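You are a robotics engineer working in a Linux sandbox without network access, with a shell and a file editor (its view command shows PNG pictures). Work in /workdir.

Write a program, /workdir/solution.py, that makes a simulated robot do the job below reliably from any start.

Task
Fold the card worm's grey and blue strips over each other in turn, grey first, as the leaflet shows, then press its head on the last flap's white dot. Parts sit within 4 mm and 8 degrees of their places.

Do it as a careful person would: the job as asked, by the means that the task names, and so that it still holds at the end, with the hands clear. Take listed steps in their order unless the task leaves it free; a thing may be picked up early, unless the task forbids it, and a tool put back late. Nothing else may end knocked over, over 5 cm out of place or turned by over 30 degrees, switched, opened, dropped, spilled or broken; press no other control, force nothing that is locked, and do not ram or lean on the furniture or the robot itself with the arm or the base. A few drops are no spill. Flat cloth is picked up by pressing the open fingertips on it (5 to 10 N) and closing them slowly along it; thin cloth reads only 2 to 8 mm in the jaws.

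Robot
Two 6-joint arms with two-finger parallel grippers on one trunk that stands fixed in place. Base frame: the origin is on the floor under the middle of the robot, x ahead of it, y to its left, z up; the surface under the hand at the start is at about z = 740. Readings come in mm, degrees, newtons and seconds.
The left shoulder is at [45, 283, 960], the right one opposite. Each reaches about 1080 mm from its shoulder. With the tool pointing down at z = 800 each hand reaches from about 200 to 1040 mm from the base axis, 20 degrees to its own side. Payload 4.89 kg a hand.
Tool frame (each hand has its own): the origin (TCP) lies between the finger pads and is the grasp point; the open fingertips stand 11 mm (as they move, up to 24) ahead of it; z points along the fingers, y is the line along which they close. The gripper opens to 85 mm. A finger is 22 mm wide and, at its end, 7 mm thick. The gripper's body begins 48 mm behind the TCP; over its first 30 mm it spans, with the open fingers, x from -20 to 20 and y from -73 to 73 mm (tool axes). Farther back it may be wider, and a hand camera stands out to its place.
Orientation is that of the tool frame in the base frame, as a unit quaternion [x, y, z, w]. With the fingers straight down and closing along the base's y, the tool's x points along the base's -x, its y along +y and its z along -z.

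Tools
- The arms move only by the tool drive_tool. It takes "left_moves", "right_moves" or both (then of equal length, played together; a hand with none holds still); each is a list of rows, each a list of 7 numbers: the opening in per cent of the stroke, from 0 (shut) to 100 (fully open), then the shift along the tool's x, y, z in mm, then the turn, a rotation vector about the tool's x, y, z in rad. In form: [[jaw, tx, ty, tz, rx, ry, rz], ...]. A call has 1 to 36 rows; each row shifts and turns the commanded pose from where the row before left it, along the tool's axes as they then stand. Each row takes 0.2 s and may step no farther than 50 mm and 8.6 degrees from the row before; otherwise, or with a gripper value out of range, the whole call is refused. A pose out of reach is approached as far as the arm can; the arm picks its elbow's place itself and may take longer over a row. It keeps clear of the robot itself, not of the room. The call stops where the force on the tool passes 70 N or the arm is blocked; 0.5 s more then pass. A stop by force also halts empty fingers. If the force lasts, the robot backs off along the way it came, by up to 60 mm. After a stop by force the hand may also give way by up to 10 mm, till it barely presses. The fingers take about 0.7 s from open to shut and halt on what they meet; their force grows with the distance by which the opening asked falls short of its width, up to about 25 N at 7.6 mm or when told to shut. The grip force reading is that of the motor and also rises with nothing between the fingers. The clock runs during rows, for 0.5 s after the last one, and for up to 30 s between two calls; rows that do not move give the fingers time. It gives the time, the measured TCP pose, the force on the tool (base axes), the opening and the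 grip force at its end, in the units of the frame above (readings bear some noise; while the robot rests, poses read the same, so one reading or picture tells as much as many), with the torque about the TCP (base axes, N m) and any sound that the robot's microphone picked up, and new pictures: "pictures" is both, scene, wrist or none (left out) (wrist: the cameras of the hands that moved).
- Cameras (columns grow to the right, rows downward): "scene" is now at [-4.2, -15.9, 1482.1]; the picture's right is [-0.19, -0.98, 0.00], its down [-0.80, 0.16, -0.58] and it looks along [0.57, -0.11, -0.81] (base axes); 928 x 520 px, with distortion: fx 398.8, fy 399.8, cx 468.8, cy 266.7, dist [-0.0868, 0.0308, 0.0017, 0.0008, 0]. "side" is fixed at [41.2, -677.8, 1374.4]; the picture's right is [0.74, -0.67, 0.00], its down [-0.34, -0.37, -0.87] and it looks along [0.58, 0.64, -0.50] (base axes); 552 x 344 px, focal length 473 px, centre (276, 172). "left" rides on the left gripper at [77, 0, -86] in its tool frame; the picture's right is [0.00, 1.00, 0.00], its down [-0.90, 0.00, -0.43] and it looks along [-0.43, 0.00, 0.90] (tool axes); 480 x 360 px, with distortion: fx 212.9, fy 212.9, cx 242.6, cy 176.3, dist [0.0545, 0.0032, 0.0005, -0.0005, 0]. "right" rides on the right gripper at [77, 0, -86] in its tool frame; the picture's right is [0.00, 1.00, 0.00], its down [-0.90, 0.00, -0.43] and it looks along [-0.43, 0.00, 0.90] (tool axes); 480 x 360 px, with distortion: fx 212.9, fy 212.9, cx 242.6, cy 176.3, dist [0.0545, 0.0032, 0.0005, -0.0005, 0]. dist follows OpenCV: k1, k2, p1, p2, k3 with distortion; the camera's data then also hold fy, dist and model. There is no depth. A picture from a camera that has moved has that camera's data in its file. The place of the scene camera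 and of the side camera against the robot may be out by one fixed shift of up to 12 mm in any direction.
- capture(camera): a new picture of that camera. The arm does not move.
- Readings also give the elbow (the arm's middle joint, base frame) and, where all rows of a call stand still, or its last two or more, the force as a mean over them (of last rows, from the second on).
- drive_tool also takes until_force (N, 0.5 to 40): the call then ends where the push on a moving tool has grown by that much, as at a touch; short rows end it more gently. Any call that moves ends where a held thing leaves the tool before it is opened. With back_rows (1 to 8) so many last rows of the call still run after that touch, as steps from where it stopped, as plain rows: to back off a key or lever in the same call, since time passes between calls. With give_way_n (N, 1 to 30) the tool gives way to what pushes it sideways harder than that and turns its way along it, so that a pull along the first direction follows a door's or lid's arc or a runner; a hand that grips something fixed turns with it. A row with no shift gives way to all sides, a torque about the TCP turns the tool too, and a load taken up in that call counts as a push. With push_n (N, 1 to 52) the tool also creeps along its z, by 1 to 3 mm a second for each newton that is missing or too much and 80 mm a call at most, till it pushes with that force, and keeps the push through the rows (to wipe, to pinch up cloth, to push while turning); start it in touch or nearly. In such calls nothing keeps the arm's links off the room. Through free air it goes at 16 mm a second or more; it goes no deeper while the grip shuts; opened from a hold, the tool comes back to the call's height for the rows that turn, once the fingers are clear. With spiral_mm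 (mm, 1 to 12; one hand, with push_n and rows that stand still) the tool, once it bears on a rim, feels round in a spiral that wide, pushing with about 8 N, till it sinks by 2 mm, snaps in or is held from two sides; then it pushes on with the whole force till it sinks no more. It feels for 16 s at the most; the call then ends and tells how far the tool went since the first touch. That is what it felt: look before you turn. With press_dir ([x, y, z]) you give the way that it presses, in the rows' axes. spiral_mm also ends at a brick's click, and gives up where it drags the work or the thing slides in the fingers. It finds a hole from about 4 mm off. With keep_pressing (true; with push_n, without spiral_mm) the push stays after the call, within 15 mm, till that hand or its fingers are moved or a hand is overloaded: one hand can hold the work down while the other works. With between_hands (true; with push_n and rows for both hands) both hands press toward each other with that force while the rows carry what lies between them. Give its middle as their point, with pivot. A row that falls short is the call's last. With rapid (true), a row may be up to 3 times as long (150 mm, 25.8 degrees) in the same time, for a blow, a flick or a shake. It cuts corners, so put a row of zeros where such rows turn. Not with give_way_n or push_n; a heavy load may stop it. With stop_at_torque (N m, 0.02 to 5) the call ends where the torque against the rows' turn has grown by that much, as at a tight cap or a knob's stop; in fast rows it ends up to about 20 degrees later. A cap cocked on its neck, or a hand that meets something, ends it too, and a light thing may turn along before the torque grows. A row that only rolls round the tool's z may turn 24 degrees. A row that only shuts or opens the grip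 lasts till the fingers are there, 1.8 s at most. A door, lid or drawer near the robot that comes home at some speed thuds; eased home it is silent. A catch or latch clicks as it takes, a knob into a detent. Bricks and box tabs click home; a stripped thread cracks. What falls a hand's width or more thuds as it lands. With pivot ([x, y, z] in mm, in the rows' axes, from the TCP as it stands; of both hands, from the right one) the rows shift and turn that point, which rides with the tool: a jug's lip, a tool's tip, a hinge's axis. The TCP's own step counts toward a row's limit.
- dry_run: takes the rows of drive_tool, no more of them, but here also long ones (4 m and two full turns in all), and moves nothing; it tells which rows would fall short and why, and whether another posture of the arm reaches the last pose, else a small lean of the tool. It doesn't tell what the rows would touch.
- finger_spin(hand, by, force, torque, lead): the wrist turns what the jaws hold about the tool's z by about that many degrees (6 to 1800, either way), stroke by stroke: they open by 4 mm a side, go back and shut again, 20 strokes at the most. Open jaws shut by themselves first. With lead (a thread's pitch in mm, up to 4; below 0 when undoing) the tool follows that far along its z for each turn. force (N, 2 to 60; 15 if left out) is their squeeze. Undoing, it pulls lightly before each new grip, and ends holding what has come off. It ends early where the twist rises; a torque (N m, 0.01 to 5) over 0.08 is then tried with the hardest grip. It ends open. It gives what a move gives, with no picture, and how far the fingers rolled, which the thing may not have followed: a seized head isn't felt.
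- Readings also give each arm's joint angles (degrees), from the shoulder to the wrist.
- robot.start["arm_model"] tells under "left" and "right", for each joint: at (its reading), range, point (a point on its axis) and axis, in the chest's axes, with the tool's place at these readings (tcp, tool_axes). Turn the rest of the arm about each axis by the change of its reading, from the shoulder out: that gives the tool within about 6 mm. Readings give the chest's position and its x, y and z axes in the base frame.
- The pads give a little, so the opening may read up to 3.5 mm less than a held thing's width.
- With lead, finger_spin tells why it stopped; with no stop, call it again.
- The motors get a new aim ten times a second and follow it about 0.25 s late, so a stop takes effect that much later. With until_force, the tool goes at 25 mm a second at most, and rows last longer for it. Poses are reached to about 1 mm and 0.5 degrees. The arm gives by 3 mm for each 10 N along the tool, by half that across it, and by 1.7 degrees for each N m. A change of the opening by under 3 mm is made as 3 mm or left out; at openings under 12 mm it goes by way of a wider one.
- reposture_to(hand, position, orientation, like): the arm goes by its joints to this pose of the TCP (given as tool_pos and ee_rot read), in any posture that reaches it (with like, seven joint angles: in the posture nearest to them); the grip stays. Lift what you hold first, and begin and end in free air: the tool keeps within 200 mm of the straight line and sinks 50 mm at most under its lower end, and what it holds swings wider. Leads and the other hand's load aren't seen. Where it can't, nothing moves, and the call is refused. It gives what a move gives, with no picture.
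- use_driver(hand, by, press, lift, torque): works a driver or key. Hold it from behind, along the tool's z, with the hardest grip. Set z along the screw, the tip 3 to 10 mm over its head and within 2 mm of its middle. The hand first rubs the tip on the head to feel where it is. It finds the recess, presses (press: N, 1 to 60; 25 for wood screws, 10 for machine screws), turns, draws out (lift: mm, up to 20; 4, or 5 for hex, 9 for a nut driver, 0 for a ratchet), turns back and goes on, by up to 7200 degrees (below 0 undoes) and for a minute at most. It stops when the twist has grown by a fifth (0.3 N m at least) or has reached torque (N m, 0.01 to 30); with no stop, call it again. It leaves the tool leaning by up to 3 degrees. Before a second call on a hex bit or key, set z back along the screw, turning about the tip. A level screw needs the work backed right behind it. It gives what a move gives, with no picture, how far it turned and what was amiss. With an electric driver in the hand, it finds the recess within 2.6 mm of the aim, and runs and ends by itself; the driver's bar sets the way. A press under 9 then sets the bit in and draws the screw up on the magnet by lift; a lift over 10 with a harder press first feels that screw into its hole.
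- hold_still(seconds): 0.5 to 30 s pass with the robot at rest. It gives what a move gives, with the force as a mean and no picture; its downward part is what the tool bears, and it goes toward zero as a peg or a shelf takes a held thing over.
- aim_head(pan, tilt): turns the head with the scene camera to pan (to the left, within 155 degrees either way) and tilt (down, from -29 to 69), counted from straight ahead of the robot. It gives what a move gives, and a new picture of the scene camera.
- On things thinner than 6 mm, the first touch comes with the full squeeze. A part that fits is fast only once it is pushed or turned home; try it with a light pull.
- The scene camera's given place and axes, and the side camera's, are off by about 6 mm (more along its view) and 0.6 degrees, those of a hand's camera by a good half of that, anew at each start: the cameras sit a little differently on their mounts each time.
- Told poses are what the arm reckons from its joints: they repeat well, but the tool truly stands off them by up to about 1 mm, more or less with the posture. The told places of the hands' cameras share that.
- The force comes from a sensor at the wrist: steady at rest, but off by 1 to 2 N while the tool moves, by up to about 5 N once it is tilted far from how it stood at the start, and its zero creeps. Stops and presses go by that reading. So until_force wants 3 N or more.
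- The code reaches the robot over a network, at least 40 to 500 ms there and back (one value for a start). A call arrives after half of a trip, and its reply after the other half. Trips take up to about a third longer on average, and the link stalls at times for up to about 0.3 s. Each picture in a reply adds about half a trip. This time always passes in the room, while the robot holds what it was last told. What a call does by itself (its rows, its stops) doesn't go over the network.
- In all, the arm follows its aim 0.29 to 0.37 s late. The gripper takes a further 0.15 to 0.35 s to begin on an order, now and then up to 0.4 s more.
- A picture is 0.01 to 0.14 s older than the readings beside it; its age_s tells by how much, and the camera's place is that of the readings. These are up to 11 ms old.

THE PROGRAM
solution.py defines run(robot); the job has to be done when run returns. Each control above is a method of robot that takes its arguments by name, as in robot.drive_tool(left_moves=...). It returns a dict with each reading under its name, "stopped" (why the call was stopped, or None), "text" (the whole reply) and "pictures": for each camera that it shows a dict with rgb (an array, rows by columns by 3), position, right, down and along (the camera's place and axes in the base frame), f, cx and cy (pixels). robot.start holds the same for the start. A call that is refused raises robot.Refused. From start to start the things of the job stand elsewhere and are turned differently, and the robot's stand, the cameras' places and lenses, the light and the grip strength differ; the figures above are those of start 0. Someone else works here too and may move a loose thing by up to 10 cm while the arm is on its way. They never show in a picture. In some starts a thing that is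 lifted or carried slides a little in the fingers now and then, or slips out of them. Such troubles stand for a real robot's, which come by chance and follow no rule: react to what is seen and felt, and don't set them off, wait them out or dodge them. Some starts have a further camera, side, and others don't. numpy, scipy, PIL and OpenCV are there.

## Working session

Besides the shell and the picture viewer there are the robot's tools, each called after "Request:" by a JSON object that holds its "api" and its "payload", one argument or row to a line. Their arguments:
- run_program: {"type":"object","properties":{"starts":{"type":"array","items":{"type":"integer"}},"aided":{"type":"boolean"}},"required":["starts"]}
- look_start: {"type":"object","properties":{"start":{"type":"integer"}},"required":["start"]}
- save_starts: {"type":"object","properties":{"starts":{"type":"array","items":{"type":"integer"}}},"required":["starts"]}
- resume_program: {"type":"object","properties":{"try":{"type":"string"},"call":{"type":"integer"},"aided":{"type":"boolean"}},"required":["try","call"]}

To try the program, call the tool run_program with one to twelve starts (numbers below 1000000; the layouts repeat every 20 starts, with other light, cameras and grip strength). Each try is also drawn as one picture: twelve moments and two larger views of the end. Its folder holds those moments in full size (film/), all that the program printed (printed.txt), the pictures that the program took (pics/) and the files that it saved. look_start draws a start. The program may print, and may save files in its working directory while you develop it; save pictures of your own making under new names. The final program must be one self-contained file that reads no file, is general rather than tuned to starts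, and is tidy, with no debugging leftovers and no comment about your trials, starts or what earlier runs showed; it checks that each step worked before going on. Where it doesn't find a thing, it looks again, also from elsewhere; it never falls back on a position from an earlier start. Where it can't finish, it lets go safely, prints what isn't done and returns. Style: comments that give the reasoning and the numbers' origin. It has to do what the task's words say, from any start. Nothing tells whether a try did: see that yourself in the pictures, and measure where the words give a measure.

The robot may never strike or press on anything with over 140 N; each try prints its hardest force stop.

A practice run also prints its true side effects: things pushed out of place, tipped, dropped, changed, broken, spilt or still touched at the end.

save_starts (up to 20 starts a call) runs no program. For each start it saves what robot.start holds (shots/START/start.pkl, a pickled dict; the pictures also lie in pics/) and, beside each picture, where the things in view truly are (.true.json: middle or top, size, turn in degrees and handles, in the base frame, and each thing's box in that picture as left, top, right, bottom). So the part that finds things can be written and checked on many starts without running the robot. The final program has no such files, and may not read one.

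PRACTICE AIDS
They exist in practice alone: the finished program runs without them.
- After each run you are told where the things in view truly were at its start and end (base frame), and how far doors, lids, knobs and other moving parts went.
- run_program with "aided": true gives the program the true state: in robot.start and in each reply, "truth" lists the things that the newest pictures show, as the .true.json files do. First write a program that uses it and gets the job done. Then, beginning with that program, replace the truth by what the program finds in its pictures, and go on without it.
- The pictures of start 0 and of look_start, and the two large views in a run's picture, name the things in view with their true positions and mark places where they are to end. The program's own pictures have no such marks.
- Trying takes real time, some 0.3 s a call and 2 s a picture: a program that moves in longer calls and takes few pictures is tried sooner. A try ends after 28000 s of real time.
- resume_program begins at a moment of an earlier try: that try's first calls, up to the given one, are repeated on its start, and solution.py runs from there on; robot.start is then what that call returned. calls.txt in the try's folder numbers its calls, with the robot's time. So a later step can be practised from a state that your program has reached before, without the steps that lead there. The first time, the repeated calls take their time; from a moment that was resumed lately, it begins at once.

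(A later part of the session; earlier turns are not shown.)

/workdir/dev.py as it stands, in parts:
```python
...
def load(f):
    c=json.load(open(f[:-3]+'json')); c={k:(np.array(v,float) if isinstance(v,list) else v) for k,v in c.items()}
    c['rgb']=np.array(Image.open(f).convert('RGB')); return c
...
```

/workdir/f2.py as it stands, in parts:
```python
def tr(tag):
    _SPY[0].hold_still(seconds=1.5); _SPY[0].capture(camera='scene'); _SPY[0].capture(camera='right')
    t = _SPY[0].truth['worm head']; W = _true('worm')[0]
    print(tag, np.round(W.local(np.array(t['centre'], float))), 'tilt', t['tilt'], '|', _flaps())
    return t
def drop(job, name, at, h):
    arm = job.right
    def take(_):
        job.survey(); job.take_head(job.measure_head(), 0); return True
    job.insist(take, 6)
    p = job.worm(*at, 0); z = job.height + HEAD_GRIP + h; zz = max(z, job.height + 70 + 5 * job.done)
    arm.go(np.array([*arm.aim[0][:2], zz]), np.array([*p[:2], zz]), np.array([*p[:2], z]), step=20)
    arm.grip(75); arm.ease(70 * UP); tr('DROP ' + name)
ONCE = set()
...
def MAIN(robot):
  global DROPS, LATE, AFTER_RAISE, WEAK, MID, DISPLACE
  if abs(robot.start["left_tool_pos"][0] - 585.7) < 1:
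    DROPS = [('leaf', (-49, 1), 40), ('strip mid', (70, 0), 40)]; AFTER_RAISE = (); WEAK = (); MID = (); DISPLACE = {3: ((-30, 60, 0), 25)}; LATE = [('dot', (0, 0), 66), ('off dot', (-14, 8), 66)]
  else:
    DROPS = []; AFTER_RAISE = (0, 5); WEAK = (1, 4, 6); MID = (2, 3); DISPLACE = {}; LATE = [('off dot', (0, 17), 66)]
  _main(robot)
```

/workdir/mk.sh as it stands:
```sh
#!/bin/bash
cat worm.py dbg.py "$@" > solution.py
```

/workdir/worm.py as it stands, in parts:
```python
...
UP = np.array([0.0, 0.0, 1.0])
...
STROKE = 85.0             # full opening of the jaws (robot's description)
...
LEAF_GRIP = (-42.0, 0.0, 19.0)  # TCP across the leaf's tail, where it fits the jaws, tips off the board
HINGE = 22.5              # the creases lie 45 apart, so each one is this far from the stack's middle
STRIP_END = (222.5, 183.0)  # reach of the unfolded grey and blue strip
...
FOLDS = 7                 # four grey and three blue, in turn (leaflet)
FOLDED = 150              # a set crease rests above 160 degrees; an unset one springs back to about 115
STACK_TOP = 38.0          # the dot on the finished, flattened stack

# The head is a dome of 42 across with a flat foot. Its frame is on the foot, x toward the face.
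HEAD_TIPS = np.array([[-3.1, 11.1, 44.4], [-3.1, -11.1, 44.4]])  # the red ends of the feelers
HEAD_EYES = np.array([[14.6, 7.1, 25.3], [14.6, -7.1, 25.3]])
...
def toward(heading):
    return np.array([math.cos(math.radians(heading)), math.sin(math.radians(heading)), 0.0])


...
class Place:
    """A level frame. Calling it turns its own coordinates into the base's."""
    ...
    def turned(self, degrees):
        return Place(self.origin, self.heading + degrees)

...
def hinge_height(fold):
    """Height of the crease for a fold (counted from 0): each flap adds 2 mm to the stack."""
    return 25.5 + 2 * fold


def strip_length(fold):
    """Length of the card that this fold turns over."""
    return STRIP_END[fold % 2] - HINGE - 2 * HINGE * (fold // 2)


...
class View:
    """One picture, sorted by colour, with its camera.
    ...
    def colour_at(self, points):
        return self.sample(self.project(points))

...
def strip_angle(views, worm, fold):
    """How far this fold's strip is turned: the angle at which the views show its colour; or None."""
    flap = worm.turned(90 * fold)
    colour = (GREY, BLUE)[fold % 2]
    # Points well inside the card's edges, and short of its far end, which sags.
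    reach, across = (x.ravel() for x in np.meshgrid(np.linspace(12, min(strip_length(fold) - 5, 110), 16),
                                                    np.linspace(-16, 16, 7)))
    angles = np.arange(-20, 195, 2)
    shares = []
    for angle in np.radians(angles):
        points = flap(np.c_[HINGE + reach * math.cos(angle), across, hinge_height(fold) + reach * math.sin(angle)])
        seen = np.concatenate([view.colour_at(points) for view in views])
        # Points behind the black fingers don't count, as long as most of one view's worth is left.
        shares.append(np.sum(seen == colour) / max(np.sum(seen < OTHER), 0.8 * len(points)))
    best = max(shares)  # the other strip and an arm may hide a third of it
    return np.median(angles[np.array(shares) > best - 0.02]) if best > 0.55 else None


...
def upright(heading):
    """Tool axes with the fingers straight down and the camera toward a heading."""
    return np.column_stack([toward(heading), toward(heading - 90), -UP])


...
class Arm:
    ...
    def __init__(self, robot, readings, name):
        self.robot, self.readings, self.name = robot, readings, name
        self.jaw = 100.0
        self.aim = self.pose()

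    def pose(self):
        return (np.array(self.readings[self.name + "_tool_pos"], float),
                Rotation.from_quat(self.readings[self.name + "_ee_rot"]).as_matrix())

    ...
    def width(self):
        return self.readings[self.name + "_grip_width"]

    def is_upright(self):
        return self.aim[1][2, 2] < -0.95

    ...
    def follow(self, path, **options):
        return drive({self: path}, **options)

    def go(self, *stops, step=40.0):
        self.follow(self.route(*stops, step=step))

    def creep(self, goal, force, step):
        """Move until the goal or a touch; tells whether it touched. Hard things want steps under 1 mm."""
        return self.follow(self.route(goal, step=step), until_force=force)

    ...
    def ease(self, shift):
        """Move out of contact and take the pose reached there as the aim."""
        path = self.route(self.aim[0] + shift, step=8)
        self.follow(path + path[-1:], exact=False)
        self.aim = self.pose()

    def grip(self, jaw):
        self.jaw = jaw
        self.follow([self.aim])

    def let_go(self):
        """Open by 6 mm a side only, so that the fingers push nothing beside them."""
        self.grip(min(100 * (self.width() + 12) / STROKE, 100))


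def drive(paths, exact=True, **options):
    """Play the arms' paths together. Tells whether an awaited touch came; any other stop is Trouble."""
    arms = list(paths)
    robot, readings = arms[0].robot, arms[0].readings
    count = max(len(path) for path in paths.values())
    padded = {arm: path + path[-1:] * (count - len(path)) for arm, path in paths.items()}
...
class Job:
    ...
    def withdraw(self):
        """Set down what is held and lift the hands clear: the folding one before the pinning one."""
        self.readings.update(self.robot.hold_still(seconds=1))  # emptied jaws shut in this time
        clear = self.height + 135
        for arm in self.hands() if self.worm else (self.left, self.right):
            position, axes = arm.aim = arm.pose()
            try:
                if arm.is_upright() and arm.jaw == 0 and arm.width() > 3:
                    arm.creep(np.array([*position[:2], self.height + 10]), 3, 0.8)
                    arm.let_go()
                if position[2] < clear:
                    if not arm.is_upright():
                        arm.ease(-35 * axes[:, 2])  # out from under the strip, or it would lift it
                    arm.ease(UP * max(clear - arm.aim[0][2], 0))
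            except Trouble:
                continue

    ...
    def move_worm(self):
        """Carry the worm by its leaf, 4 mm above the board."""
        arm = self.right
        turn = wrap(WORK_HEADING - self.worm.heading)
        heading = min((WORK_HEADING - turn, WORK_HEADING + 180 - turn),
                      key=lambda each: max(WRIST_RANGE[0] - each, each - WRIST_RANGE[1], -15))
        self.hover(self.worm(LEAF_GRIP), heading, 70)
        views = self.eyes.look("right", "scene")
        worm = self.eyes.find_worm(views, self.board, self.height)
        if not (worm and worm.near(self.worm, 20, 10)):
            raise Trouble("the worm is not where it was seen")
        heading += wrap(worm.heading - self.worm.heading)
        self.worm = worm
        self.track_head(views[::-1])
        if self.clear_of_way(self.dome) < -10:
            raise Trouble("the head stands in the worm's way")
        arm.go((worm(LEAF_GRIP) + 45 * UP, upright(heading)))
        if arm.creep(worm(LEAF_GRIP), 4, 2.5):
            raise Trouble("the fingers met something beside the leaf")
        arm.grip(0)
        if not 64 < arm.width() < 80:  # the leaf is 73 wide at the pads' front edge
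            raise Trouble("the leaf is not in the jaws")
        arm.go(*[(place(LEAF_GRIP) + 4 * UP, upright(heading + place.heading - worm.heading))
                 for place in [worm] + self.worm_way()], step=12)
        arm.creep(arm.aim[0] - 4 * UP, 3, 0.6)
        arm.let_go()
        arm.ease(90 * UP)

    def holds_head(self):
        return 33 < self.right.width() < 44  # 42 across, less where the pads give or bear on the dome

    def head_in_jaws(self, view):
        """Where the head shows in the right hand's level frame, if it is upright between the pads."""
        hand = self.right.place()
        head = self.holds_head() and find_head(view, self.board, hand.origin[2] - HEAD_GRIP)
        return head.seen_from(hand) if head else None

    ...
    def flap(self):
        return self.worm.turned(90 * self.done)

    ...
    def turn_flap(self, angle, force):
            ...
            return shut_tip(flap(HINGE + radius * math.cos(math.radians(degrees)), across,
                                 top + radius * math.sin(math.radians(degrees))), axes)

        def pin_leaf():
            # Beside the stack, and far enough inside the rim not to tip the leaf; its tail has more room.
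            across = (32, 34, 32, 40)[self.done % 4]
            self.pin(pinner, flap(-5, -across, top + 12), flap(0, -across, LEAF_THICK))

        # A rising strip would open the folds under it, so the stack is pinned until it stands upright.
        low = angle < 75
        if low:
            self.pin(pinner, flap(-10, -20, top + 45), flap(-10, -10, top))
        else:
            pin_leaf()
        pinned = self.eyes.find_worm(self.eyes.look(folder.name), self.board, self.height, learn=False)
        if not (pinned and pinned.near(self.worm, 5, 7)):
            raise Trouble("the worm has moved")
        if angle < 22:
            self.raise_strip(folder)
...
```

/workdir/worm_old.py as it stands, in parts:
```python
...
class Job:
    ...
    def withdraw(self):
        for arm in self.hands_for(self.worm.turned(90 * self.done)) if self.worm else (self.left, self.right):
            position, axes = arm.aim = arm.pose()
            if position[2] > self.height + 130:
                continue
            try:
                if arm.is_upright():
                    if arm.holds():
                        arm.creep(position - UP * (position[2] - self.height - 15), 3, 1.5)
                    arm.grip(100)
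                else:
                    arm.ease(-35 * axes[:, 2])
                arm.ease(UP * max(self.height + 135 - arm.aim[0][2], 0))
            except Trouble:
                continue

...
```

```bash
cd /workdir && python3 - <<'EOF'
s = open('worm.py').read()
s = s.replace('''        # A rising strip would open the folds under it, so the stack is pinned until it stands upright.
        low = angle < 75
''', '''        # A rising strip would open the folds under it and, just past upright, wedge on their edge.
        # So the stack is pinned until the flap needs the finger's room, at about 120 degrees.
        low = angle < 120
''')
s = s.replace("an unset one springs back to about 115", "an unset one springs back to about 110")
open('worm.py', 'w').write(s)
EOF
cat > t5.py <<'EOF'
import pickle, sys, glob, numpy as np
from worm import *
log = pickle.load(open('runs/038_start0/log.pkl', 'rb'))
for n0 in (374, 391):
  L = [x for x in log if n0 <= x[0] <= n0 + 2]
  truth, done, mounts = L[-1][3:]
  t = truth['card worm']; W = Place(np.array([*t['centre'][:2], 749]) + 14.7 * toward(t['yaw'] + 180), t['yaw'] + 180)
  views = [View(x[1], x[2], mounts) for x in L]; fold = 3; flap = W.turned(90 * fold)
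  reach, across = (x.ravel() for x in np.meshgrid(np.linspace(12, min(strip_length(fold) - 5, 110), 16), np.linspace(-16, 16, 7)))
  for a in (-4, 0, 4, 30, 90, 180):
    angle = math.radians(a)
    points = flap(np.c_[HINGE + reach * math.cos(angle), across, hinge_height(fold) + reach * math.sin(angle)])
    print(a, [np.bincount(v.colour_at(points), minlength=8).tolist() for v in views])
EOF
python3 t5.py
```

```text
-4 [[0, 0, 35, 22, 0, 0, 55, 0], [0, 0, 31, 36, 0, 0, 45, 0], [1, 0, 31, 44, 0, 0, 36, 0]]
0 [[0, 0, 35, 23, 0, 0, 54, 0], [0, 0, 32, 27, 0, 0, 53, 0], [1, 0, 28, 31, 0, 0, 52, 0]]
4 [[0, 0, 31, 24, 0, 0, 57, 0], [1, 0, 31, 21, 0, 0, 59, 0], [0, 0, 29, 31, 0, 0, 52, 0]]
30 [[19, 0, 28, 32, 0, 0, 33, 0], [25, 0, 22, 14, 0, 0, 51, 0], [23, 0, 18, 18, 0, 0, 53, 0]]
90 [[76, 0, 29, 6, 0, 0, 1, 0], [52, 11, 21, 15, 4, 0, 9, 0], [51, 0, 19, 41, 0, 0, 1, 0]]
180 [[38, 28, 7, 37, 0, 0, 2, 0], [46, 22, 7, 36, 0, 0, 1, 0], [44, 24, 7, 36, 0, 0, 1, 0]]
-4 [[0, 0, 35, 18, 0, 0, 59, 0], [0, 0, 32, 41, 0, 0, 39, 0], [2, 0, 30, 45, 0, 0, 35, 0]]
0 [[0, 0, 35, 21, 0, 0, 56, 0], [1, 0, 33, 24, 0, 0, 54, 0], [1, 0, 28, 38, 0, 0, 45, 0]]
4 [[0, 0, 31, 24, 0, 0, 57, 0], [0, 0, 32, 23, 0, 0, 57, 0], [0, 0, 27, 27, 0, 0, 58, 0]]
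30 [[19, 0, 26, 33, 0, 0, 34, 0], [25, 0, 23, 14, 0, 0, 50, 0], [23, 0, 18, 17, 0, 0, 54, 0]]
90 [[76, 0, 29, 6, 0, 0, 1, 0], [51, 11, 20, 17, 3, 0, 10, 0], [50, 0, 18, 41, 0, 0, 3, 0]]
180 [[37, 28, 6, 38, 0, 0, 3, 0], [46, 22, 7, 36, 0, 0, 1, 0], [44, 24, 7, 36, 0, 0, 1, 0]]
```

```bash
cd /workdir && cat > t6.py <<'EOF'
import pickle, sys, glob, numpy as np, cv2
from worm import *
pal = np.array([(180,160,255),(0,160,0),(255,100,0),(128,128,128),(0,230,255),(0,0,255),(0,0,0),(255,255,255)], np.uint8)
rows = []
for d, n0 in (('038_start0', 374), ('038_start14', 305)):
    log = pickle.load(open('runs/%s/log.pkl' % d, 'rb'))
    L = [x for x in log if n0 <= x[0] <= n0 + 2]
    ims = [pal[View(x[1], x[2], x[5]).colours] for x in L]
    ims[0] = ims[0][120:480, 230:710]
    rows.append(np.hstack(ims))
cv2.imwrite('v.png', cv2.resize(np.vstack(rows), None, fx=0.8, fy=0.8, interpolation=cv2.INTER_AREA))
EOF
python3 t6.py
```

```text
(no output)
```

View /workdir/v.png

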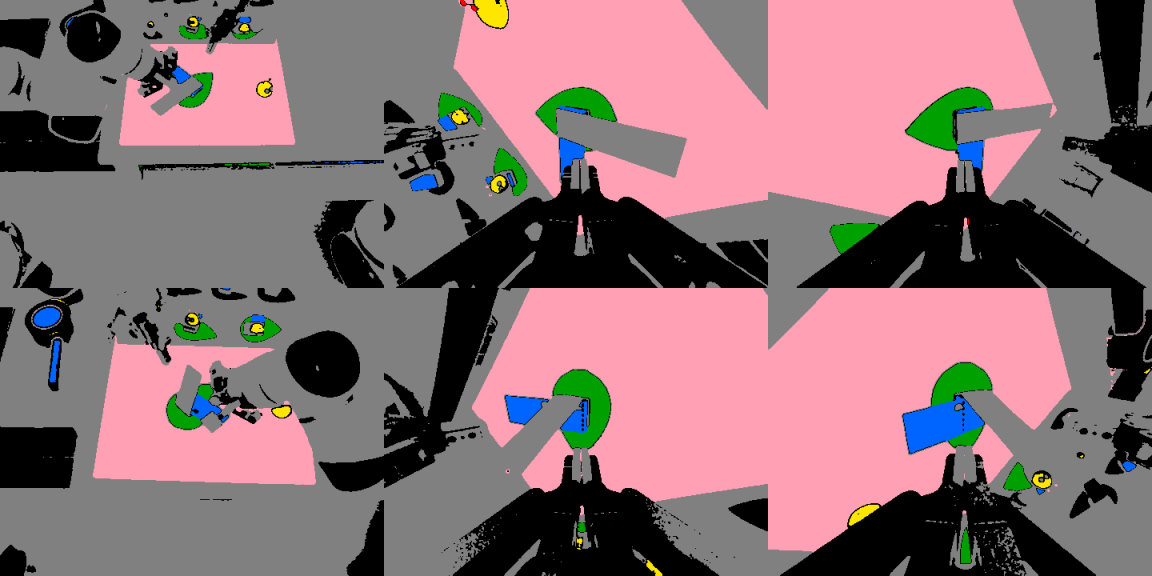

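```bash
cd /workdir && python3 - <<'EOF'
s = open('worm.py').read()
s = s.replace('''    best = max(shares)  # the other strip and an arm may hide a third of it
    return np.median(angles[np.array(shares) > best - 0.02]) if best > 0.55 else None
''', '''    best = max(shares)  # the grey pads and the other strip may hide half of the rest
    return np.median(angles[np.array(shares) > best - 0.02]) if best > 0.4 else None
''')
open('worm.py', 'w').write(s)
s = open('f2.py').read()
s = s.replace("DROPS = [('leaf', (-49, 1), 40), ('strip mid', (70, 0), 40)]; AFTER_RAISE = (); WEAK = (); MID = ()", "DROPS = []; AFTER_RAISE = (2, 4, 6); WEAK = (3, 5); MID = (0, 1)")
s = s.replace("AFTER_RAISE = (0, 5); WEAK = (1, 4, 6); MID = (2, 3)", "AFTER_RAISE = (1, 3, 5); WEAK = (0, 2, 4, 6); MID = ()")
open('f2.py', 'w').write(s)
EOF
./mk.sh f2.py
```

```text
(no output)
```

Request:
{"api": "run_program", "payload": {
  "starts": [0,14],
  "aided": true
}}

```text
start 0: the program crashed; ended at 484 s after 242 calls; force stops 0; side effects: none; picture: runs/040_start0/film.png
truly, at the start (base frame, mm): card worm middle [552.0, -39.0, 762.0], turned -100.0 degrees; worm head middle [450.0, -123.0, 772.0], turned -58.0 degrees; card worm last grey flap middle [587.0, 162.0, 766.0], turned to -0.0 degrees (shut -180.0, open 0.0); card worm third grey flap middle [578.0, 108.0, 769.0], turned to -0.0 degrees (shut 180.0, open 0.0); blue tape gun middle [664.0, 327.0, 769.0], turned 5.0 degrees; card worm second grey flap middle [570.0, 64.0, 771.0], turned to -0.7 degrees (shut -180.0, open 0.0); card worm first grey flap middle [562.0, 20.0, 773.0], turned to -2.2 degrees (shut 180.0, open 0.0); concertina leaflet middle [744.0, -40.0, 882.0], turned -91.0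 degrees; card worm first blue flap middle [510.0, -17.0, 773.0], turned to -0.6 degrees (shut 180.0, open 0.0); card worm second blue flap middle [466.0, -9.0, 773.0], turned to -0.0 degrees (shut -180.0, open 0.0); card worm third blue flap middle [409.0, 1.0, 772.0], turned to -0.0 degrees (shut 180.0, open 0.0); concertina project board middle [585.0, -38.0, 744.0], turned -91.0 degrees
truly, at the end (base frame, mm): card worm middle [412.0, 74.0, 762.0], turned -21.0 degrees; worm head middle [483.0, -186.0, 772.0], turned -120.0 degrees; card worm second grey flap middle [399.0, 79.0, 785.0], turned to -166.8 degrees (shut -180.0, open 0.0); card worm first grey flap middle [399.0, 79.0, 776.0], turned to 179.2 degrees (shut 180.0, open 0.0); card worm first blue flap middle [399.0, 79.0, 779.0], turned to 177.9 degrees (shut 180.0, open 0.0); card worm second blue flap middle [415.0, 121.0, 780.0], turned to 0.5 degrees (shut -180.0, open 0.0); concertina project board middle [586.0, -38.0, 744.0], turned -91.0 degrees; card worm third blue flap middle [435.0, 175.0, 782.0], turned to 0.1 degrees (shut 180.0, open 0.0); card worm third grey flap middle [358.0, 94.0, 794.0], turned to -1.3 degrees (shut 180.0, open 0.0); card worm last grey flap middle [308.0, 113.0, 805.0], turned to -0.3 degrees (shut -180.0, open 0.0); concertina leaflet middle [744.0, -40.0, 882.0], turned -91.0 degrees; brown carton right bottom flap middle [550.0, 535.0, 745.0], turned to -0.0 degrees (shut 90.0, open 0.0); brown carton back bottom flap middle [546.0, 570.0, 752.0], turned to 0.0 degrees (shut 90.0, open 0.0); blue tape gun middle [664.0, 327.0, 769.0], turned 5.0 degrees; brown carton right wall middle [640.0, 535.0, 745.0], turned to 2.0 degrees (shut 90.0, open 0.0);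 brown carton back wall middle [640.0, 570.0, 752.0], turned to 178.0 degrees (shut 90.0, open 0.0)
truly, parts that move: card worm last grey flap turns from -180 (shut) to 0 (open) degrees: -0 at the start, -0.3 to -0 on the way, -0.3 at the end; card worm third grey flap turns from 180 (shut) to 0 (open) degrees: -0 at the start, -1.6 to 0.5 on the way, -1.3 at the end; card worm second grey flap turns from -180 (shut) to 0 (open) degrees: -0.7 at the start, -180.7 to 1.9 on the way, -166.8 at the end; card worm first grey flap turns from 180 (shut) to 0 (open) degrees: -2.2 at the start, -2.9 to 184 on the way, 179.2 at the end; card worm first blue flap turns from 180 (shut) to 0 (open) degrees: -0.6 at the start, -0.7 to 180.9 on the way, 177.9 at the end; card worm second blue flap turns from -180 (shut) to 0 (open) degrees: -0 at the start, -0.6 to 0.6 on the way, 0.5 at the end; card worm third blue flap turns from 180 (shut) to 0 (open) degrees: -0 at the start, -0 to 0.1 on the way, 0.1 at the end; brown carton right bottom flap turns from 90 (shut) to 0 (open) degrees: -0 at the start, -0 to -0 on the way, -0 at the end
52 112s TROUBLE stopped in row 6 (right hand): the held thing left the tool; the commanded pose is now the measured one
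INJECT ('mid', 0)
86 182s TROUBLE injected
91 185s angle 56.0 | 56 1 0 0 0 0 0
INJECT ('mid', 1)
137 283s TROUBLE injected
142 286s angle 64.0 | 184 65 2 0 0 0 0
INJECT ('after raise', 2)
185 376s TROUBLE injected
190 379s angle 11.0 | 183 179 33 0 0 0 0
INJECT displace 3
Traceback (most recent call last):
  File "solution.py", line 1245, in run
    try: (MAIN or _run)(_SPY[0]); _verdict()
         ~~~~~~~~~~~~~~^^^^^^^^^
  File "solution.py", line 1305, in MAIN
    _main(robot)
    ~~~~~^^^^^^^
  File "solution.py", line 1289, in MAIN
    if job.done in DISPLACE: displace(job, *DISPLACE[job.done])
                             ~~~~~~~~^^^^^^^^^^^^^^^^^^^^^^^^^^
  File "solution.py", line 1282, in displace
    job.move_worm(); del job.work_place; job.worm = was; job.park()
    ~~~~~~~~~~~~~^^
  File "solution.py", line 859, in move_worm
    arm.go(*[(place(LEAF_GRIP) + 4 * UP, upright(heading + place.heading - worm.heading))
    ~~~~~~^^^^^^^^^^^^^^^^^^^^^^^^^^^^^^^^^^^^^^^^^^^^^^^^^^^^^^^^^^^^^^^^^^^^^^^^^^^^^^^
  File "solution.py", line 592, in go
    self.follow(self.route(*stops, step=step))
    ~~~~~~~~~~~^^^^^^^^^^^^^^^^^^^^^^^^^^^^^^^
  File "solution.py", line 589, in follow
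    return drive({self: path}, **options)
  File "solution.py", line 631, in drive
    raise Trouble(readings["stopped"])
<run_path>.Trouble: stopped in row 8 (right hand): the held thing left the tool; the commanded pose is now the measured one

start 14: the program ran to its end; ended at 991 s after 551 calls; force stops 0; side effects: none; picture: runs/040_start14/film.png
truly, at the start (base frame, mm): card worm middle [434.0, -79.0, 762.0], turned -92.0 degrees; worm head middle [263.0, 57.0, 772.0], turned 147.0 degrees; blue tape gun middle [563.0, 327.0, 769.0], turned 5.0 degrees; card worm last grey flap middle [440.0, 125.0, 766.0], turned to -0.0 degrees (shut -180.0, open 0.0); concertina leaflet middle [639.0, -41.0, 882.0], turned -92.0 degrees; card worm third grey flap middle [438.0, 70.0, 769.0], turned to -0.0 degrees (shut 180.0, open 0.0); card worm second grey flap middle [437.0, 25.0, 771.0], turned to -0.6 degrees (shut -180.0, open 0.0); card worm first grey flap middle [436.0, -20.0, 773.0], turned to -2.1 degrees (shut 180.0, open 0.0); concertina project board middle [480.0, -36.0, 744.0], turned -92.0 degrees; brown carton right wall middle [540.0, 535.0, 745.0], turned to 2.0 degrees (shut 90.0, open 0.0); brown carton right top flap middle [630.0, 535.0, 745.0], turned to -0.0 degrees (shut 90.0, open 0.0); card worm first blue flap middle [389.0, -63.0, 774.0], turned to -0.5 degrees (shut 180.0, open 0.0); brown carton right bottom flap middle [450.0, 535.0, 745.0], turned to -0.0 degrees (shut 90.0, open 0.0)
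truly, at the end (base frame, mm): card worm middle [387.0, -11.0, 762.0], turned -44.0 degrees; worm head middle [377.0, -2.0, 810.0], turned -45.0 degrees; brown carton right bottom flap middle [450.0, 535.0, 745.0], turned to -0.0 degrees (shut 90.0, open 0.0); brown carton back bottom flap middle [446.0, 570.0, 752.0], turned to 0.0 degrees (shut 90.0, open 0.0); blue tape gun middle [563.0, 327.0, 769.0], turned 5.0 degrees; brown carton right wall middle [540.0, 535.0, 745.0], turned to 2.0 degrees (shut 90.0, open 0.0); brown carton back wall middle [540.0, 570.0, 752.0], turned to 178.0 degrees (shut 90.0, open 0.0); brown carton right top flap middle [630.0, 535.0, 745.0], turned to -0.0 degrees (shut 90.0, open 0.0); brown carton back top flap middle [634.0, 570.0, 752.0], turned to 0.0 degrees (shut 90.0, open 0.0); brown carton front bottom flap middle [446.0, 740.0, 742.0], turned to 0.0 degrees (shut 90.0, open 0.0); card worm third blue flap middle [386.0, 8.0, 785.0], turned to 180.6 degrees (shut 180.0, open 0.0); card worm last grey flap middle [370.0, 5.0, 786.0], turned to -181.4 degrees (shut -180.0, open 0.0)
truly, parts that move: card worm last grey flap turns from -180 (shut) to 0 (open) degrees: -0 at the start, -181.9 to 0.1 on the way, -181.4 at the end; card worm third grey flap turns from 180 (shut) to 0 (open) degrees: -0 at the start, -1.3 to 181.4 on the way, 180.8 at the end; card worm second grey flap turns from -180 (shut) to 0 (open) degrees: -0.6 at the start, -181.1 to 1.8 on the way, -180.7 at the end; card worm first grey flap turns from 180 (shut) to 0 (open) degrees: -2.1 at the start, -2.1 to 184 on the way, 180.7 at the end; brown carton right wall turns from 90 (shut) to 0 (open) degrees: 2 at the start, 2 to 2 on the way,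 2 at the end; brown carton right top flap turns from 90 (shut) to 0 (open) degrees: -0 at the start, -0 to -0 on the way, -0 at the end; card worm first blue flap turns from 180 (shut) to 0 (open) degrees: -0.5 at the start, -0.6 to 181 on the way, 180.7 at the end; brown carton right bottom flap turns from 90 (shut) to 0 (open) degrees: -0 at the start, -0 to -0 on the way, -0 at the end
INJECT ('weak', 0)
96 186s angle 123.0 | 122 1 2 0 0 0 0
101 189s angle 123.0 | 122 1 2 0 0 0 0
INJECT ('after raise', 1)
139 261s TROUBLE injected
144 264s angle 32.0 | 184 34 2 0 0 0 0
INJECT ('weak', 2)
200 370s angle 87.0 | 179 176 88 0 0 0 0
205 373s angle 87.0 | 179 176 88 0 0 0 0
INJECT ('after raise', 3)
248 454s TROUBLE injected
253 456s angle 40.0 | 179 178 171 37 1 1 0
INJECT ('weak', 4)
309 563s angle 108.0 | 179 178 177 166 108 0 0
314 566s angle 108.0 | 179 178 177 166 108 0 0
INJECT ('after raise', 5)
357 648s TROUBLE injected
362 650s angle 39.0 | 179 178 178 177 175 37 0
INJECT ('weak', 6)
418 758s angle 104.0 | 179 178 178 177 176 169 106
423 761s angle 104.0 | 179 178 178 177 176 169 106
folds 179 178 178 177 177 176 164
DROP off dot [-2. 17. 48.] tilt 1 | 181 181 181 181 181 181 181
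498 898s TROUBLE the worm has moved,or the head hangs askew
535 966s glue 4.5 True
END 181 181 181 181 181 181 181 head [-1.3  0.5] z [787.0, 834.0] yaw -1.0 tilt 1
```

```bash
cd /workdir && awk '($1>=44 && $1<=66)' runs/040_start0/trace.txt | sed 's/| L [^|]*|/|/' | cut -c1-200; echo; tail -4 runs/040_start0/trace.txt | sed 's/| L [^|]*|/|/'| cut -c1-220; echo; sed -n '/^47[0-9] /,/^498 /p' runs/040_start14/trace.txt | sed 's/| L [^|]*|/|/' | cut -c1-170 | tail -26
```

```text
44 98.6 creep<grip_head<take_head r,until_force=4  | R [450.2, -122.9, 773.7] [0.5, 0.0, 0.3] 53.6
45 100.9 grip<grip_head<take_head r  | R [450.2, -122.9, 773.7] [0.4, 0.1, 0.5] 41.1
46 102.1 look<take_head<arrange seconds=0.5  | R [450.2, -122.9, 773.7] [0.3, 0.5, 0.4] 41.1
48 104.5 go<put_head_down<arrange r stopped in row 6 (right hand): the held thing left the tool; the commanded pose is now the measured one | R [477.8, -196.1, 814.0] [0.0, 1.1, 0.3] 29.9
49 106.1 withdraw<insist<MAIN seconds=1  | R [477.8, -196.2, 814.0] [0.0, 0.5, 0.3] 6.8
50 107.6 creep<withdraw<insist r,until_force=3 touch | R [477.9, -196.1, 814.0] [0.2, 1.0, 0.0] 6.8
51 109.0 grip<let_go<withdraw r  | R [477.8, -196.1, 813.9] [0.0, 0.8, -0.2] 18.9
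52 111.9 ease<withdraw<insist r  | R [477.4, -196.2, 884.0] [0.0, 0.3, -0.5] 18.9
53 114.2 park<survey<arrange l,r  | R [379.7, -399.6, 999.9] [0.9, 0.6, 0.3] 85.2
54 115.4 look<survey<arrange seconds=0.5  | R [379.9, -399.8, 1000.0] [0.7, 0.6, -0.4] 85.2
56 119.5 hover<look_from_both_sides<measure_worm r  | R [476.1, 49.4, 879.1] [0.0, 0.0, 0.5] 85.2
57 120.6 hover<look_from_both_sides<measure_worm r  | R [476.4, 49.0, 859.6] [0.8, 0.3, 0.6] 85.2
58 121.8 look<look_from_both_sides<measure_worm seconds=0.5  | R [476.2, 48.9, 859.5] [0.5, 0.4, 0.2] 85.2
61 128.1 hover<look_from_both_sides<measure_worm r  | R [476.0, -41.2, 859.3] [0.3, 0.5, -0.1] 85.2
62 129.3 look<look_from_both_sides<measure_worm seconds=0.5  | R [476.0, -41.0, 859.2] [0.1, 0.2, 0.2] 85.2
65 134.3 stand_by<turn_flap<fold r,l  | R [426.6, -49.0, 880.3] [0.5, -0.2, 0.0] 0.0
66 136.7 go<pin<pin l  | R [426.4, -48.8, 880.4] [0.4, 0.0, -0.1] 0.0

239 473.2 go<move_worm<displace r  | R [507.5, -30.7, 812.1] [0.4, -0.3, 0.4] 84.8
240 477.6 creep<move_worm<displace r,until_force=4  | R [507.8, -30.8, 767.3] [0.0, 0.2, 0.3] 84.8
241 479.9 grip<move_worm<displace r  | R [507.7, -30.8, 767.4] [0.0, 0.2, 0.7] 71.6
242 483.4 go<move_worm<displace r stopped in row 8 (right hand): the held thing left the tool; the commanded pose is now the measured one | R [487.9, 46.2, 773.0] [0.4, 0.4, -0.2] 0.0

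470 845.9 look<survey<set_head seconds=0.5  | R [382.3, -399.9, 999.0] [-0.4, -0.3, 0.1] 85.2
472 849.6 hover<look_from_both_sides<measure_worm r  | R [371.3, 45.7, 879.2] [-0.2, -0.4, -0.5] 85.2
473 850.5 hover<look_from_both_sides<measure_worm r  | R [371.9, 46.0, 859.1] [-0.3, -0.3, -0.2] 85.2
474 851.6 look<look_from_both_sides<measure_worm seconds=0.5  | R [371.9, 46.0, 859.2] [-0.3, -0.1, -0.3] 85.2
477 857.4 hover<look_from_both_sides<measure_worm r  | R [372.0, -44.5, 859.2] [0.0, -0.2, -0.2] 85.2
478 858.5 look<look_from_both_sides<measure_worm seconds=0.5  | R [371.9, -44.4, 859.0] [-0.2, -0.3, -0.1] 85.2
   # worm (373.7 0.7 748.9 135.9) err 0.3 -0.5 -0.1
   # head (363.2 -12.1 786.9 62.0) err 0.2 -0.1 -0.0
481 861.5 grip_head<take_head<set_head r  | R [363.4, -12.0, 864.5] [-0.1, -0.7, 0.5] 54.0
482 866.4 creep<grip_head<take_head r,until_force=4  | R [363.0, -12.2, 812.8] [0.1, 0.0, 0.0] 54.0
483 868.4 grip<grip_head<take_head r  | R [362.9, -12.2, 812.8] [0.1, -0.1, 0.5] 40.3
484 869.5 look<take_head<set_head seconds=0.5  | R [362.9, -12.2, 812.8] [-0.3, 0.1, 0.3] 40.3
   # jaws (-0.6 0.1 -26.0 -49.1) 40.3
486 873.3 press<set_head<insist r,push_n=18,keep_pressing=False  | R [363.4, -11.6, 812.0] [-3.0, -3.0, 18.3] 40.3
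487 875.0 ease<set_head<insist r  | R [362.9, -12.0, 834.4] [-0.5, -0.7, -1.3] 40.3
488 880.2 set_head<insist<MAIN r  | R [374.0, 0.5, 840.5] [-0.2, 0.2, -0.9] 40.3
489 881.2 look<set_head<insist seconds=0.5  | R [374.0, 0.5, 840.2] [-0.4, -0.1, -1.4] 40.3
   # worm (377.0 -1.6 748.9 136.3) err -0.4 0.2 0.3
   # jaws (0.5 0.3 -26.0 -48.9) 40.3
492 884.4 go<put_head_down<set_head r  | R [304.2, -74.2, 849.2] [-0.1, -0.1, -0.8] 40.3
493 885.9 go<put_head_down<set_head r  | R [304.9, -73.5, 785.8] [-0.8, 0.1, -0.3] 40.3
494 890.7 creep<put_head_down<set_head r,until_force=3 touch | R [304.6, -73.4, 774.9] [-0.4, 0.1, 0.1] 40.3
495 892.0 grip<let_go<put_head_down r  | R [304.6, -73.4, 774.9] [-0.7, -0.2, -0.3] 52.3
496 894.8 ease<put_head_down<set_head r  | R [304.6, -73.6, 845.0] [-0.3, -0.3, -0.4] 52.3
497 896.3 withdraw<insist<MAIN seconds=1  | R [304.6, -73.6, 844.9] [-0.3, -0.2, -0.7] 52.3
498 898.2 ease<withdraw<insist r  | R [304.4, -73.6, 884.5] [-0.2, -0.1, -0.7] 52.3
```

```bash
cd /workdir && python3 - <<'EOF'
s = open('worm.py').read()
s = s.replace('''        self.jaw = 100.0
        self.aim = self.pose()
''', '''        self.jaw = 100.0
        self.clasping = False
        self.aim = self.pose()
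''')
s = s.replace('''    def grip(self, jaw):
        self.jaw = jaw
        self.follow([self.aim])
''', '''    def grip(self, jaw):
        self.jaw, self.clasping = jaw, False
        self.follow([self.aim])

    def clasp(self, width):
        """Shut on a thing. The force is full at 7.6 mm short of its width, so ask for 12: jaws
        that shut farther would shoot a slipping thing out."""
        self.grip(100 * (width - 12) / STROKE)
        self.clasping = True

    def holds(self):
        """Whether something keeps the clasping jaws 3 to 16 mm from the opening asked."""
        return self.clasping and 3 < self.width() - self.jaw * STROKE / 100 < 16
''')
s = s.replace('''                if arm.is_upright() and arm.jaw == 0 and arm.width() > 3:
                    arm.creep(np.array([*position[:2], self.height + 10]), 3, 0.8)
                    arm.let_go()
''', '''                if arm.holds():
                    arm.creep(np.array([*position[:2], self.height + 10]), 3, 0.8)
                if arm.clasping:
                    arm.let_go()
''')
s = s.replace('''        arm.grip(0)
        if not 64 < arm.width() < 80:  # the leaf is 73 wide at the pads' front edge
''', '''        arm.clasp(LEAF_GRIP_WIDTH)
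        if not arm.holds():
''')
s = s.replace('''    def holds_head(self):
        return 33 < self.right.width() < 44  # 42 across, less where the pads give or bear on the dome

''', '')
s = s.replace("head = self.holds_head() and find_head", "head = self.right.holds() and find_head")
s = s.replace('''        arm.grip(0)
        if not self.holds_head():
''', '''        arm.clasp(HEAD_WIDTH)
        if not arm.holds():
''')
s = s.replace('''HINGE = 22.5 ''', '''LEAF_GRIP_WIDTH = 74.0    # of the leaf at the pads' front edge
HINGE = 22.5 ''')
s = s.replace('''# The head is a dome of 42 across with a flat foot. Its frame is on the foot, x toward the face.
''', '''# The head is a dome with a flat foot. Its frame is on the foot, x toward the face.
HEAD_WIDTH = 42.0
''')
open('worm.py', 'w').write(s)
s = open('f2.py').read()
s = s.replace("    job.move_worm(); del job.work_place;", "    try: job.move_worm()\n    except Trouble: job.withdraw()\n    del job.work_place;")
s = s.replace("    arm.go(np.array([*arm.aim[0][:2], zz]), np.array([*p[:2], zz]), np.array([*p[:2], z]), step=20)\n    arm.grip(75); arm.ease(70 * UP); tr('DROP ' + name)", "    try: arm.go(np.array([*arm.aim[0][:2], zz]), np.array([*p[:2], zz]), np.array([*p[:2], z]), step=20); arm.grip(75); arm.ease(70 * UP)\n    except Trouble: job.withdraw()\n    tr('DROP ' + name)")
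s = s.replace("AFTER_RAISE = (2, 4, 6); WEAK = (3, 5); MID = (0, 1)", "AFTER_RAISE = (4, 6); WEAK = (3, 5); MID = ()")
s = s.replace("DROPS = []; AFTER_RAISE = (1, 3, 5); WEAK = (0, 2, 4, 6); MID = (); DISPLACE = {}; LATE = [('off dot', (0, 17), 66)]", "DROPS = [('blue edge', (20, 100), 40)]; AFTER_RAISE = (); WEAK = (1,); MID = (4, 5, 6); DISPLACE = {2: ((20, -50, 0), -20), 6: ((-50, 20, 0), 0)}; LATE = [('off stack', (5, 27), 66)]")
open('f2.py', 'w').write(s)
EOF
./mk.sh f2.py; sed -n '/def withdraw/,/def park/p' worm.py
```

```text
    def withdraw(self):
        """Set down what is held and lift the hands clear: the folding one before the pinning one."""
        self.readings.update(self.robot.hold_still(seconds=1))  # emptied jaws shut in this time
        clear = self.height + 135
        for arm in self.hands() if self.worm else (self.left, self.right):
            position, axes = arm.aim = arm.pose()
            try:
                if arm.holds():
                    arm.creep(np.array([*position[:2], self.height + 10]), 3, 0.8)
                if arm.clasping:
                    arm.let_go()
                if position[2] < clear:
                    if not arm.is_upright():
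                        arm.ease(-35 * axes[:, 2])  # out from under the strip, or it would lift it
                    arm.ease(UP * max(clear - arm.aim[0][2], 0))
            except Trouble:
                continue

    def park(self):
```

Request:
{"api": "run_program", "payload": {
  "starts": [0,14],
  "aided": true
}}

```text
start 0: the program ran to its end; ended at 1180 s after 595 calls; force stops 0; side effects: none; picture: runs/041_start0/film.png
truly, at the start (base frame, mm): card worm middle [552.0, -39.0, 762.0], turned -100.0 degrees; worm head middle [450.0, -123.0, 772.0], turned -58.0 degrees; card worm last grey flap middle [587.0, 162.0, 766.0], turned to -0.0 degrees (shut -180.0, open 0.0); card worm third grey flap middle [578.0, 108.0, 769.0], turned to -0.0 degrees (shut 180.0, open 0.0); blue tape gun middle [664.0, 327.0, 769.0], turned 5.0 degrees; card worm second grey flap middle [570.0, 64.0, 771.0], turned to -0.7 degrees (shut -180.0, open 0.0); card worm first grey flap middle [562.0, 20.0, 773.0], turned to -2.2 degrees (shut 180.0, open 0.0); concertina leaflet middle [744.0, -40.0, 882.0], turned -91.0 degrees; card worm first blue flap middle [510.0, -17.0, 773.0], turned to -0.6 degrees (shut 180.0, open 0.0); card worm second blue flap middle [466.0, -9.0, 773.0], turned to -0.0 degrees (shut -180.0, open 0.0); card worm third blue flap middle [409.0, 1.0, 772.0], turned to -0.0 degrees (shut 180.0, open 0.0); concertina project board middle [585.0, -38.0, 744.0], turned -91.0 degrees
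truly, at the end (base frame, mm): card worm middle [493.0, -12.0, 762.0], turned -45.0 degrees; worm head middle [480.0, -1.0, 810.0], turned -44.0 degrees; brown carton right bottom flap middle [550.0, 535.0, 745.0], turned to -0.0 degrees (shut 90.0, open 0.0); brown carton back bottom flap middle [546.0, 570.0, 752.0], turned to 0.0 degrees (shut 90.0, open 0.0); brown carton right wall middle [640.0, 535.0, 745.0], turned to 2.0 degrees (shut 90.0, open 0.0); blue tape gun middle [664.0, 327.0, 769.0], turned 5.0 degrees; brown carton back wall middle [640.0, 570.0, 752.0], turned to 178.0 degrees (shut 90.0, open 0.0)
truly, parts that move: card worm last grey flap turns from -180 (shut) to 0 (open) degrees: -0 at the start, -181.5 to 0.1 on the way, -181.4 at the end; card worm third grey flap turns from 180 (shut) to 0 (open) degrees: -0 at the start, -2 to 181.4 on the way, 180.8 at the end; card worm second grey flap turns from -180 (shut) to 0 (open) degrees: -0.7 at the start, -181.1 to 1.9 on the way, -180.7 at the end; card worm first grey flap turns from 180 (shut) to 0 (open) degrees: -2.2 at the start, -3.3 to 184 on the way, 180.7 at the end; card worm first blue flap turns from 180 (shut) to 0 (open) degrees: -0.6 at the start, -0.7 to 181 on the way, 180.7 at the end; card worm second blue flap turns from -180 (shut) to 0 (open) degrees: -0 at the start, -181.8 to 0.7 on the way, -181.3 at the end; card worm third blue flap turns from 180 (shut) to 0 (open) degrees: -0 at the start, -0.1 to 180.9 on the way, 180.7 at the end; brown carton right bottom flap turns from 90 (shut) to 0 (open) degrees: -0 at the start, -0 to -0 on the way, -0 at the end
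INJECT displace 3
192 402s TROUBLE the worm is not under the pinning finger
197 405s angle -2.0 | 179 178 171 1 2 0 0
229 462s angle 1.0 | 179 178 169 1 2 0 0
INJECT ('weak', 3)
261 528s angle 108.0 | 179 178 171 108 1 0 0
266 533s angle 108.0 | 179 178 171 108 1 0 0
INJECT ('after raise', 4)
309 621s TROUBLE injected
314 623s angle 37.0 | 179 178 177 166 35 0 0
INJECT ('weak', 5)
370 738s angle 105.0 | 179 178 178 177 173 106 0
375 742s angle 105.0 | 179 178 178 177 173 106 0
INJECT ('after raise', 6)
418 830s TROUBLE injected
423 832s angle 19.0 | 179 178 178 177 176 169 39
folds 179 178 178 177 177 176 164
DROP dot [ 2.  3. 48.] tilt 1 | 181 181 181 181 181 181 181
DROP off dot [-93.  -9.   4.] tilt 100 | 179 178 178 177 177 176 164
515 1016s fallen [[554.5,-47.6,765.9],[-17.2,-22.4,0.0]] true [[550.0,-57.0,766.0],100]
528 1054s TROUBLE the head did not stand upright where it was seen
565 1128s glue 4.5 False
572 1140s glue 4 False
579 1152s glue 5 True
END 181 181 181 181 181 181 181 head [2.3 1.4] z [787.0, 834.0] yaw 1.0 tilt 1

start 14: the program ran to its end; ended at 350 s after 183 calls; force stops 0; side effects: none; picture: runs/041_start14/film.png
truly, at the start (base frame, mm): card worm middle [434.0, -79.0, 762.0], turned -92.0 degrees; worm head middle [263.0, 57.0, 772.0], turned 147.0 degrees; blue tape gun middle [563.0, 327.0, 769.0], turned 5.0 degrees; card worm last grey flap middle [440.0, 125.0, 766.0], turned to -0.0 degrees (shut -180.0, open 0.0); concertina leaflet middle [639.0, -41.0, 882.0], turned -92.0 degrees; card worm third grey flap middle [438.0, 70.0, 769.0], turned to -0.0 degrees (shut 180.0, open 0.0); card worm second grey flap middle [437.0, 25.0, 771.0], turned to -0.6 degrees (shut -180.0, open 0.0); card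 worm first grey flap middle [436.0, -20.0, 773.0], turned to -2.1 degrees (shut 180.0, open 0.0); concertina project board middle [480.0, -36.0, 744.0], turned -92.0 degrees; brown carton right wall middle [540.0, 535.0, 745.0], turned to 2.0 degrees (shut 90.0, open 0.0); brown carton right top flap middle [630.0, 535.0, 745.0], turned to -0.0 degrees (shut 90.0, open 0.0); card worm first blue flap middle [389.0, -63.0, 774.0], turned to -0.5 degrees (shut 180.0, open 0.0); brown carton right bottom flap middle [450.0, 535.0, 745.0], turned to -0.0 degrees (shut 90.0, open 0.0)
truly, at the end (base frame, mm): card worm middle [383.0, -10.0, 762.0], turned -45.0 degrees; worm head middle [376.0, -193.0, 772.0], turned 150.0 degrees; brown carton right bottom flap middle [450.0, 535.0, 745.0], turned to -0.0 degrees (shut 90.0, open 0.0); brown carton back bottom flap middle [446.0, 570.0, 752.0], turned to 0.0 degrees (shut 90.0, open 0.0); blue tape gun middle [563.0, 327.0, 769.0], turned 5.0 degrees; brown carton right wall middle [540.0, 535.0, 745.0], turned to 2.0 degrees (shut 90.0, open 0.0); brown carton back wall middle [540.0, 570.0, 752.0], turned to 178.0 degrees (shut 90.0, open 0.0); card worm last grey flap middle [238.0, 134.0, 766.0], turned to -0.0 degrees (shut -180.0, open 0.0); brown carton right top flap middle [630.0, 535.0, 745.0], turned to -0.0 degrees (shut 90.0, open 0.0); brown carton back top flap middle [634.0, 570.0, 752.0], turned to 0.0 degrees (shut 90.0, open 0.0); card worm third grey flap middle [277.0, 96.0, 769.0], turned to -0.0 degrees (shut 180.0, open 0.0); card worm third blue flap middle [269.0, -103.0, 758.0], turned to 0.7 degrees (shut 180.0, open 0.0); card worm second grey flap middle [309.0, 64.0, 771.0], turned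 to -0.7 degrees (shut -180.0, open 0.0); card worm second blue flap middle [309.0, -63.0, 765.0], turned to 0.2 degrees (shut -180.0, open 0.0); brown carton front bottom flap middle [446.0, 740.0, 742.0], turned to 0.0 degrees (shut 90.0, open 0.0); card worm first grey flap middle [340.0, 32.0, 773.0], turned to -2.1 degrees (shut 180.0, open 0.0)
truly, parts that move: card worm last grey flap turns from -180 (shut) to 0 (open) degrees: -0 at the start, -0 to -0 on the way, -0 at the end; card worm third grey flap turns from 180 (shut) to 0 (open) degrees: -0 at the start, -0 to -0 on the way, -0 at the end; card worm second grey flap turns from -180 (shut) to 0 (open) degrees: -0.6 at the start, -0.7 to -0.6 on the way, -0.7 at the end; card worm first grey flap turns from 180 (shut) to 0 (open) degrees: -2.1 at the start, -2.1 to -2.1 on the way, -2.1 at the end; brown carton right wall turns from 90 (shut) to 0 (open) degrees: 2 at the start, 2 to 2 on the way, 2 at the end; brown carton right top flap turns from 90 (shut) to 0 (open) degrees: -0 at the start, -0 to -0 on the way, -0 at the end; card worm first blue flap turns from 180 (shut) to 0 (open) degrees: -0.5 at the start, -18.4 to -0.5 on the way, -7.6 at the end; brown carton right bottom flap turns from 90 (shut) to 0 (open) degrees: -0 at the start, -0 to -0 on the way, -0 at the end
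DROP blue edge [ 17. 104.  18.] tilt 10 | 2 14 1 2 0 9 0
104 198s TROUBLE the head is not in the middle of the jaws
123 235s TROUBLE the head is not in the middle of the jaws
142 272s TROUBLE the head is not in the middle of the jaws
161 308s TROUBLE the head is not in the middle of the jaws
GIVEUP 0 the check kept failing
END 2 8 1 0 0 1 0 head [-139.2  134.4] z [749.0, 795.0] yaw -165.0 tilt 0
```

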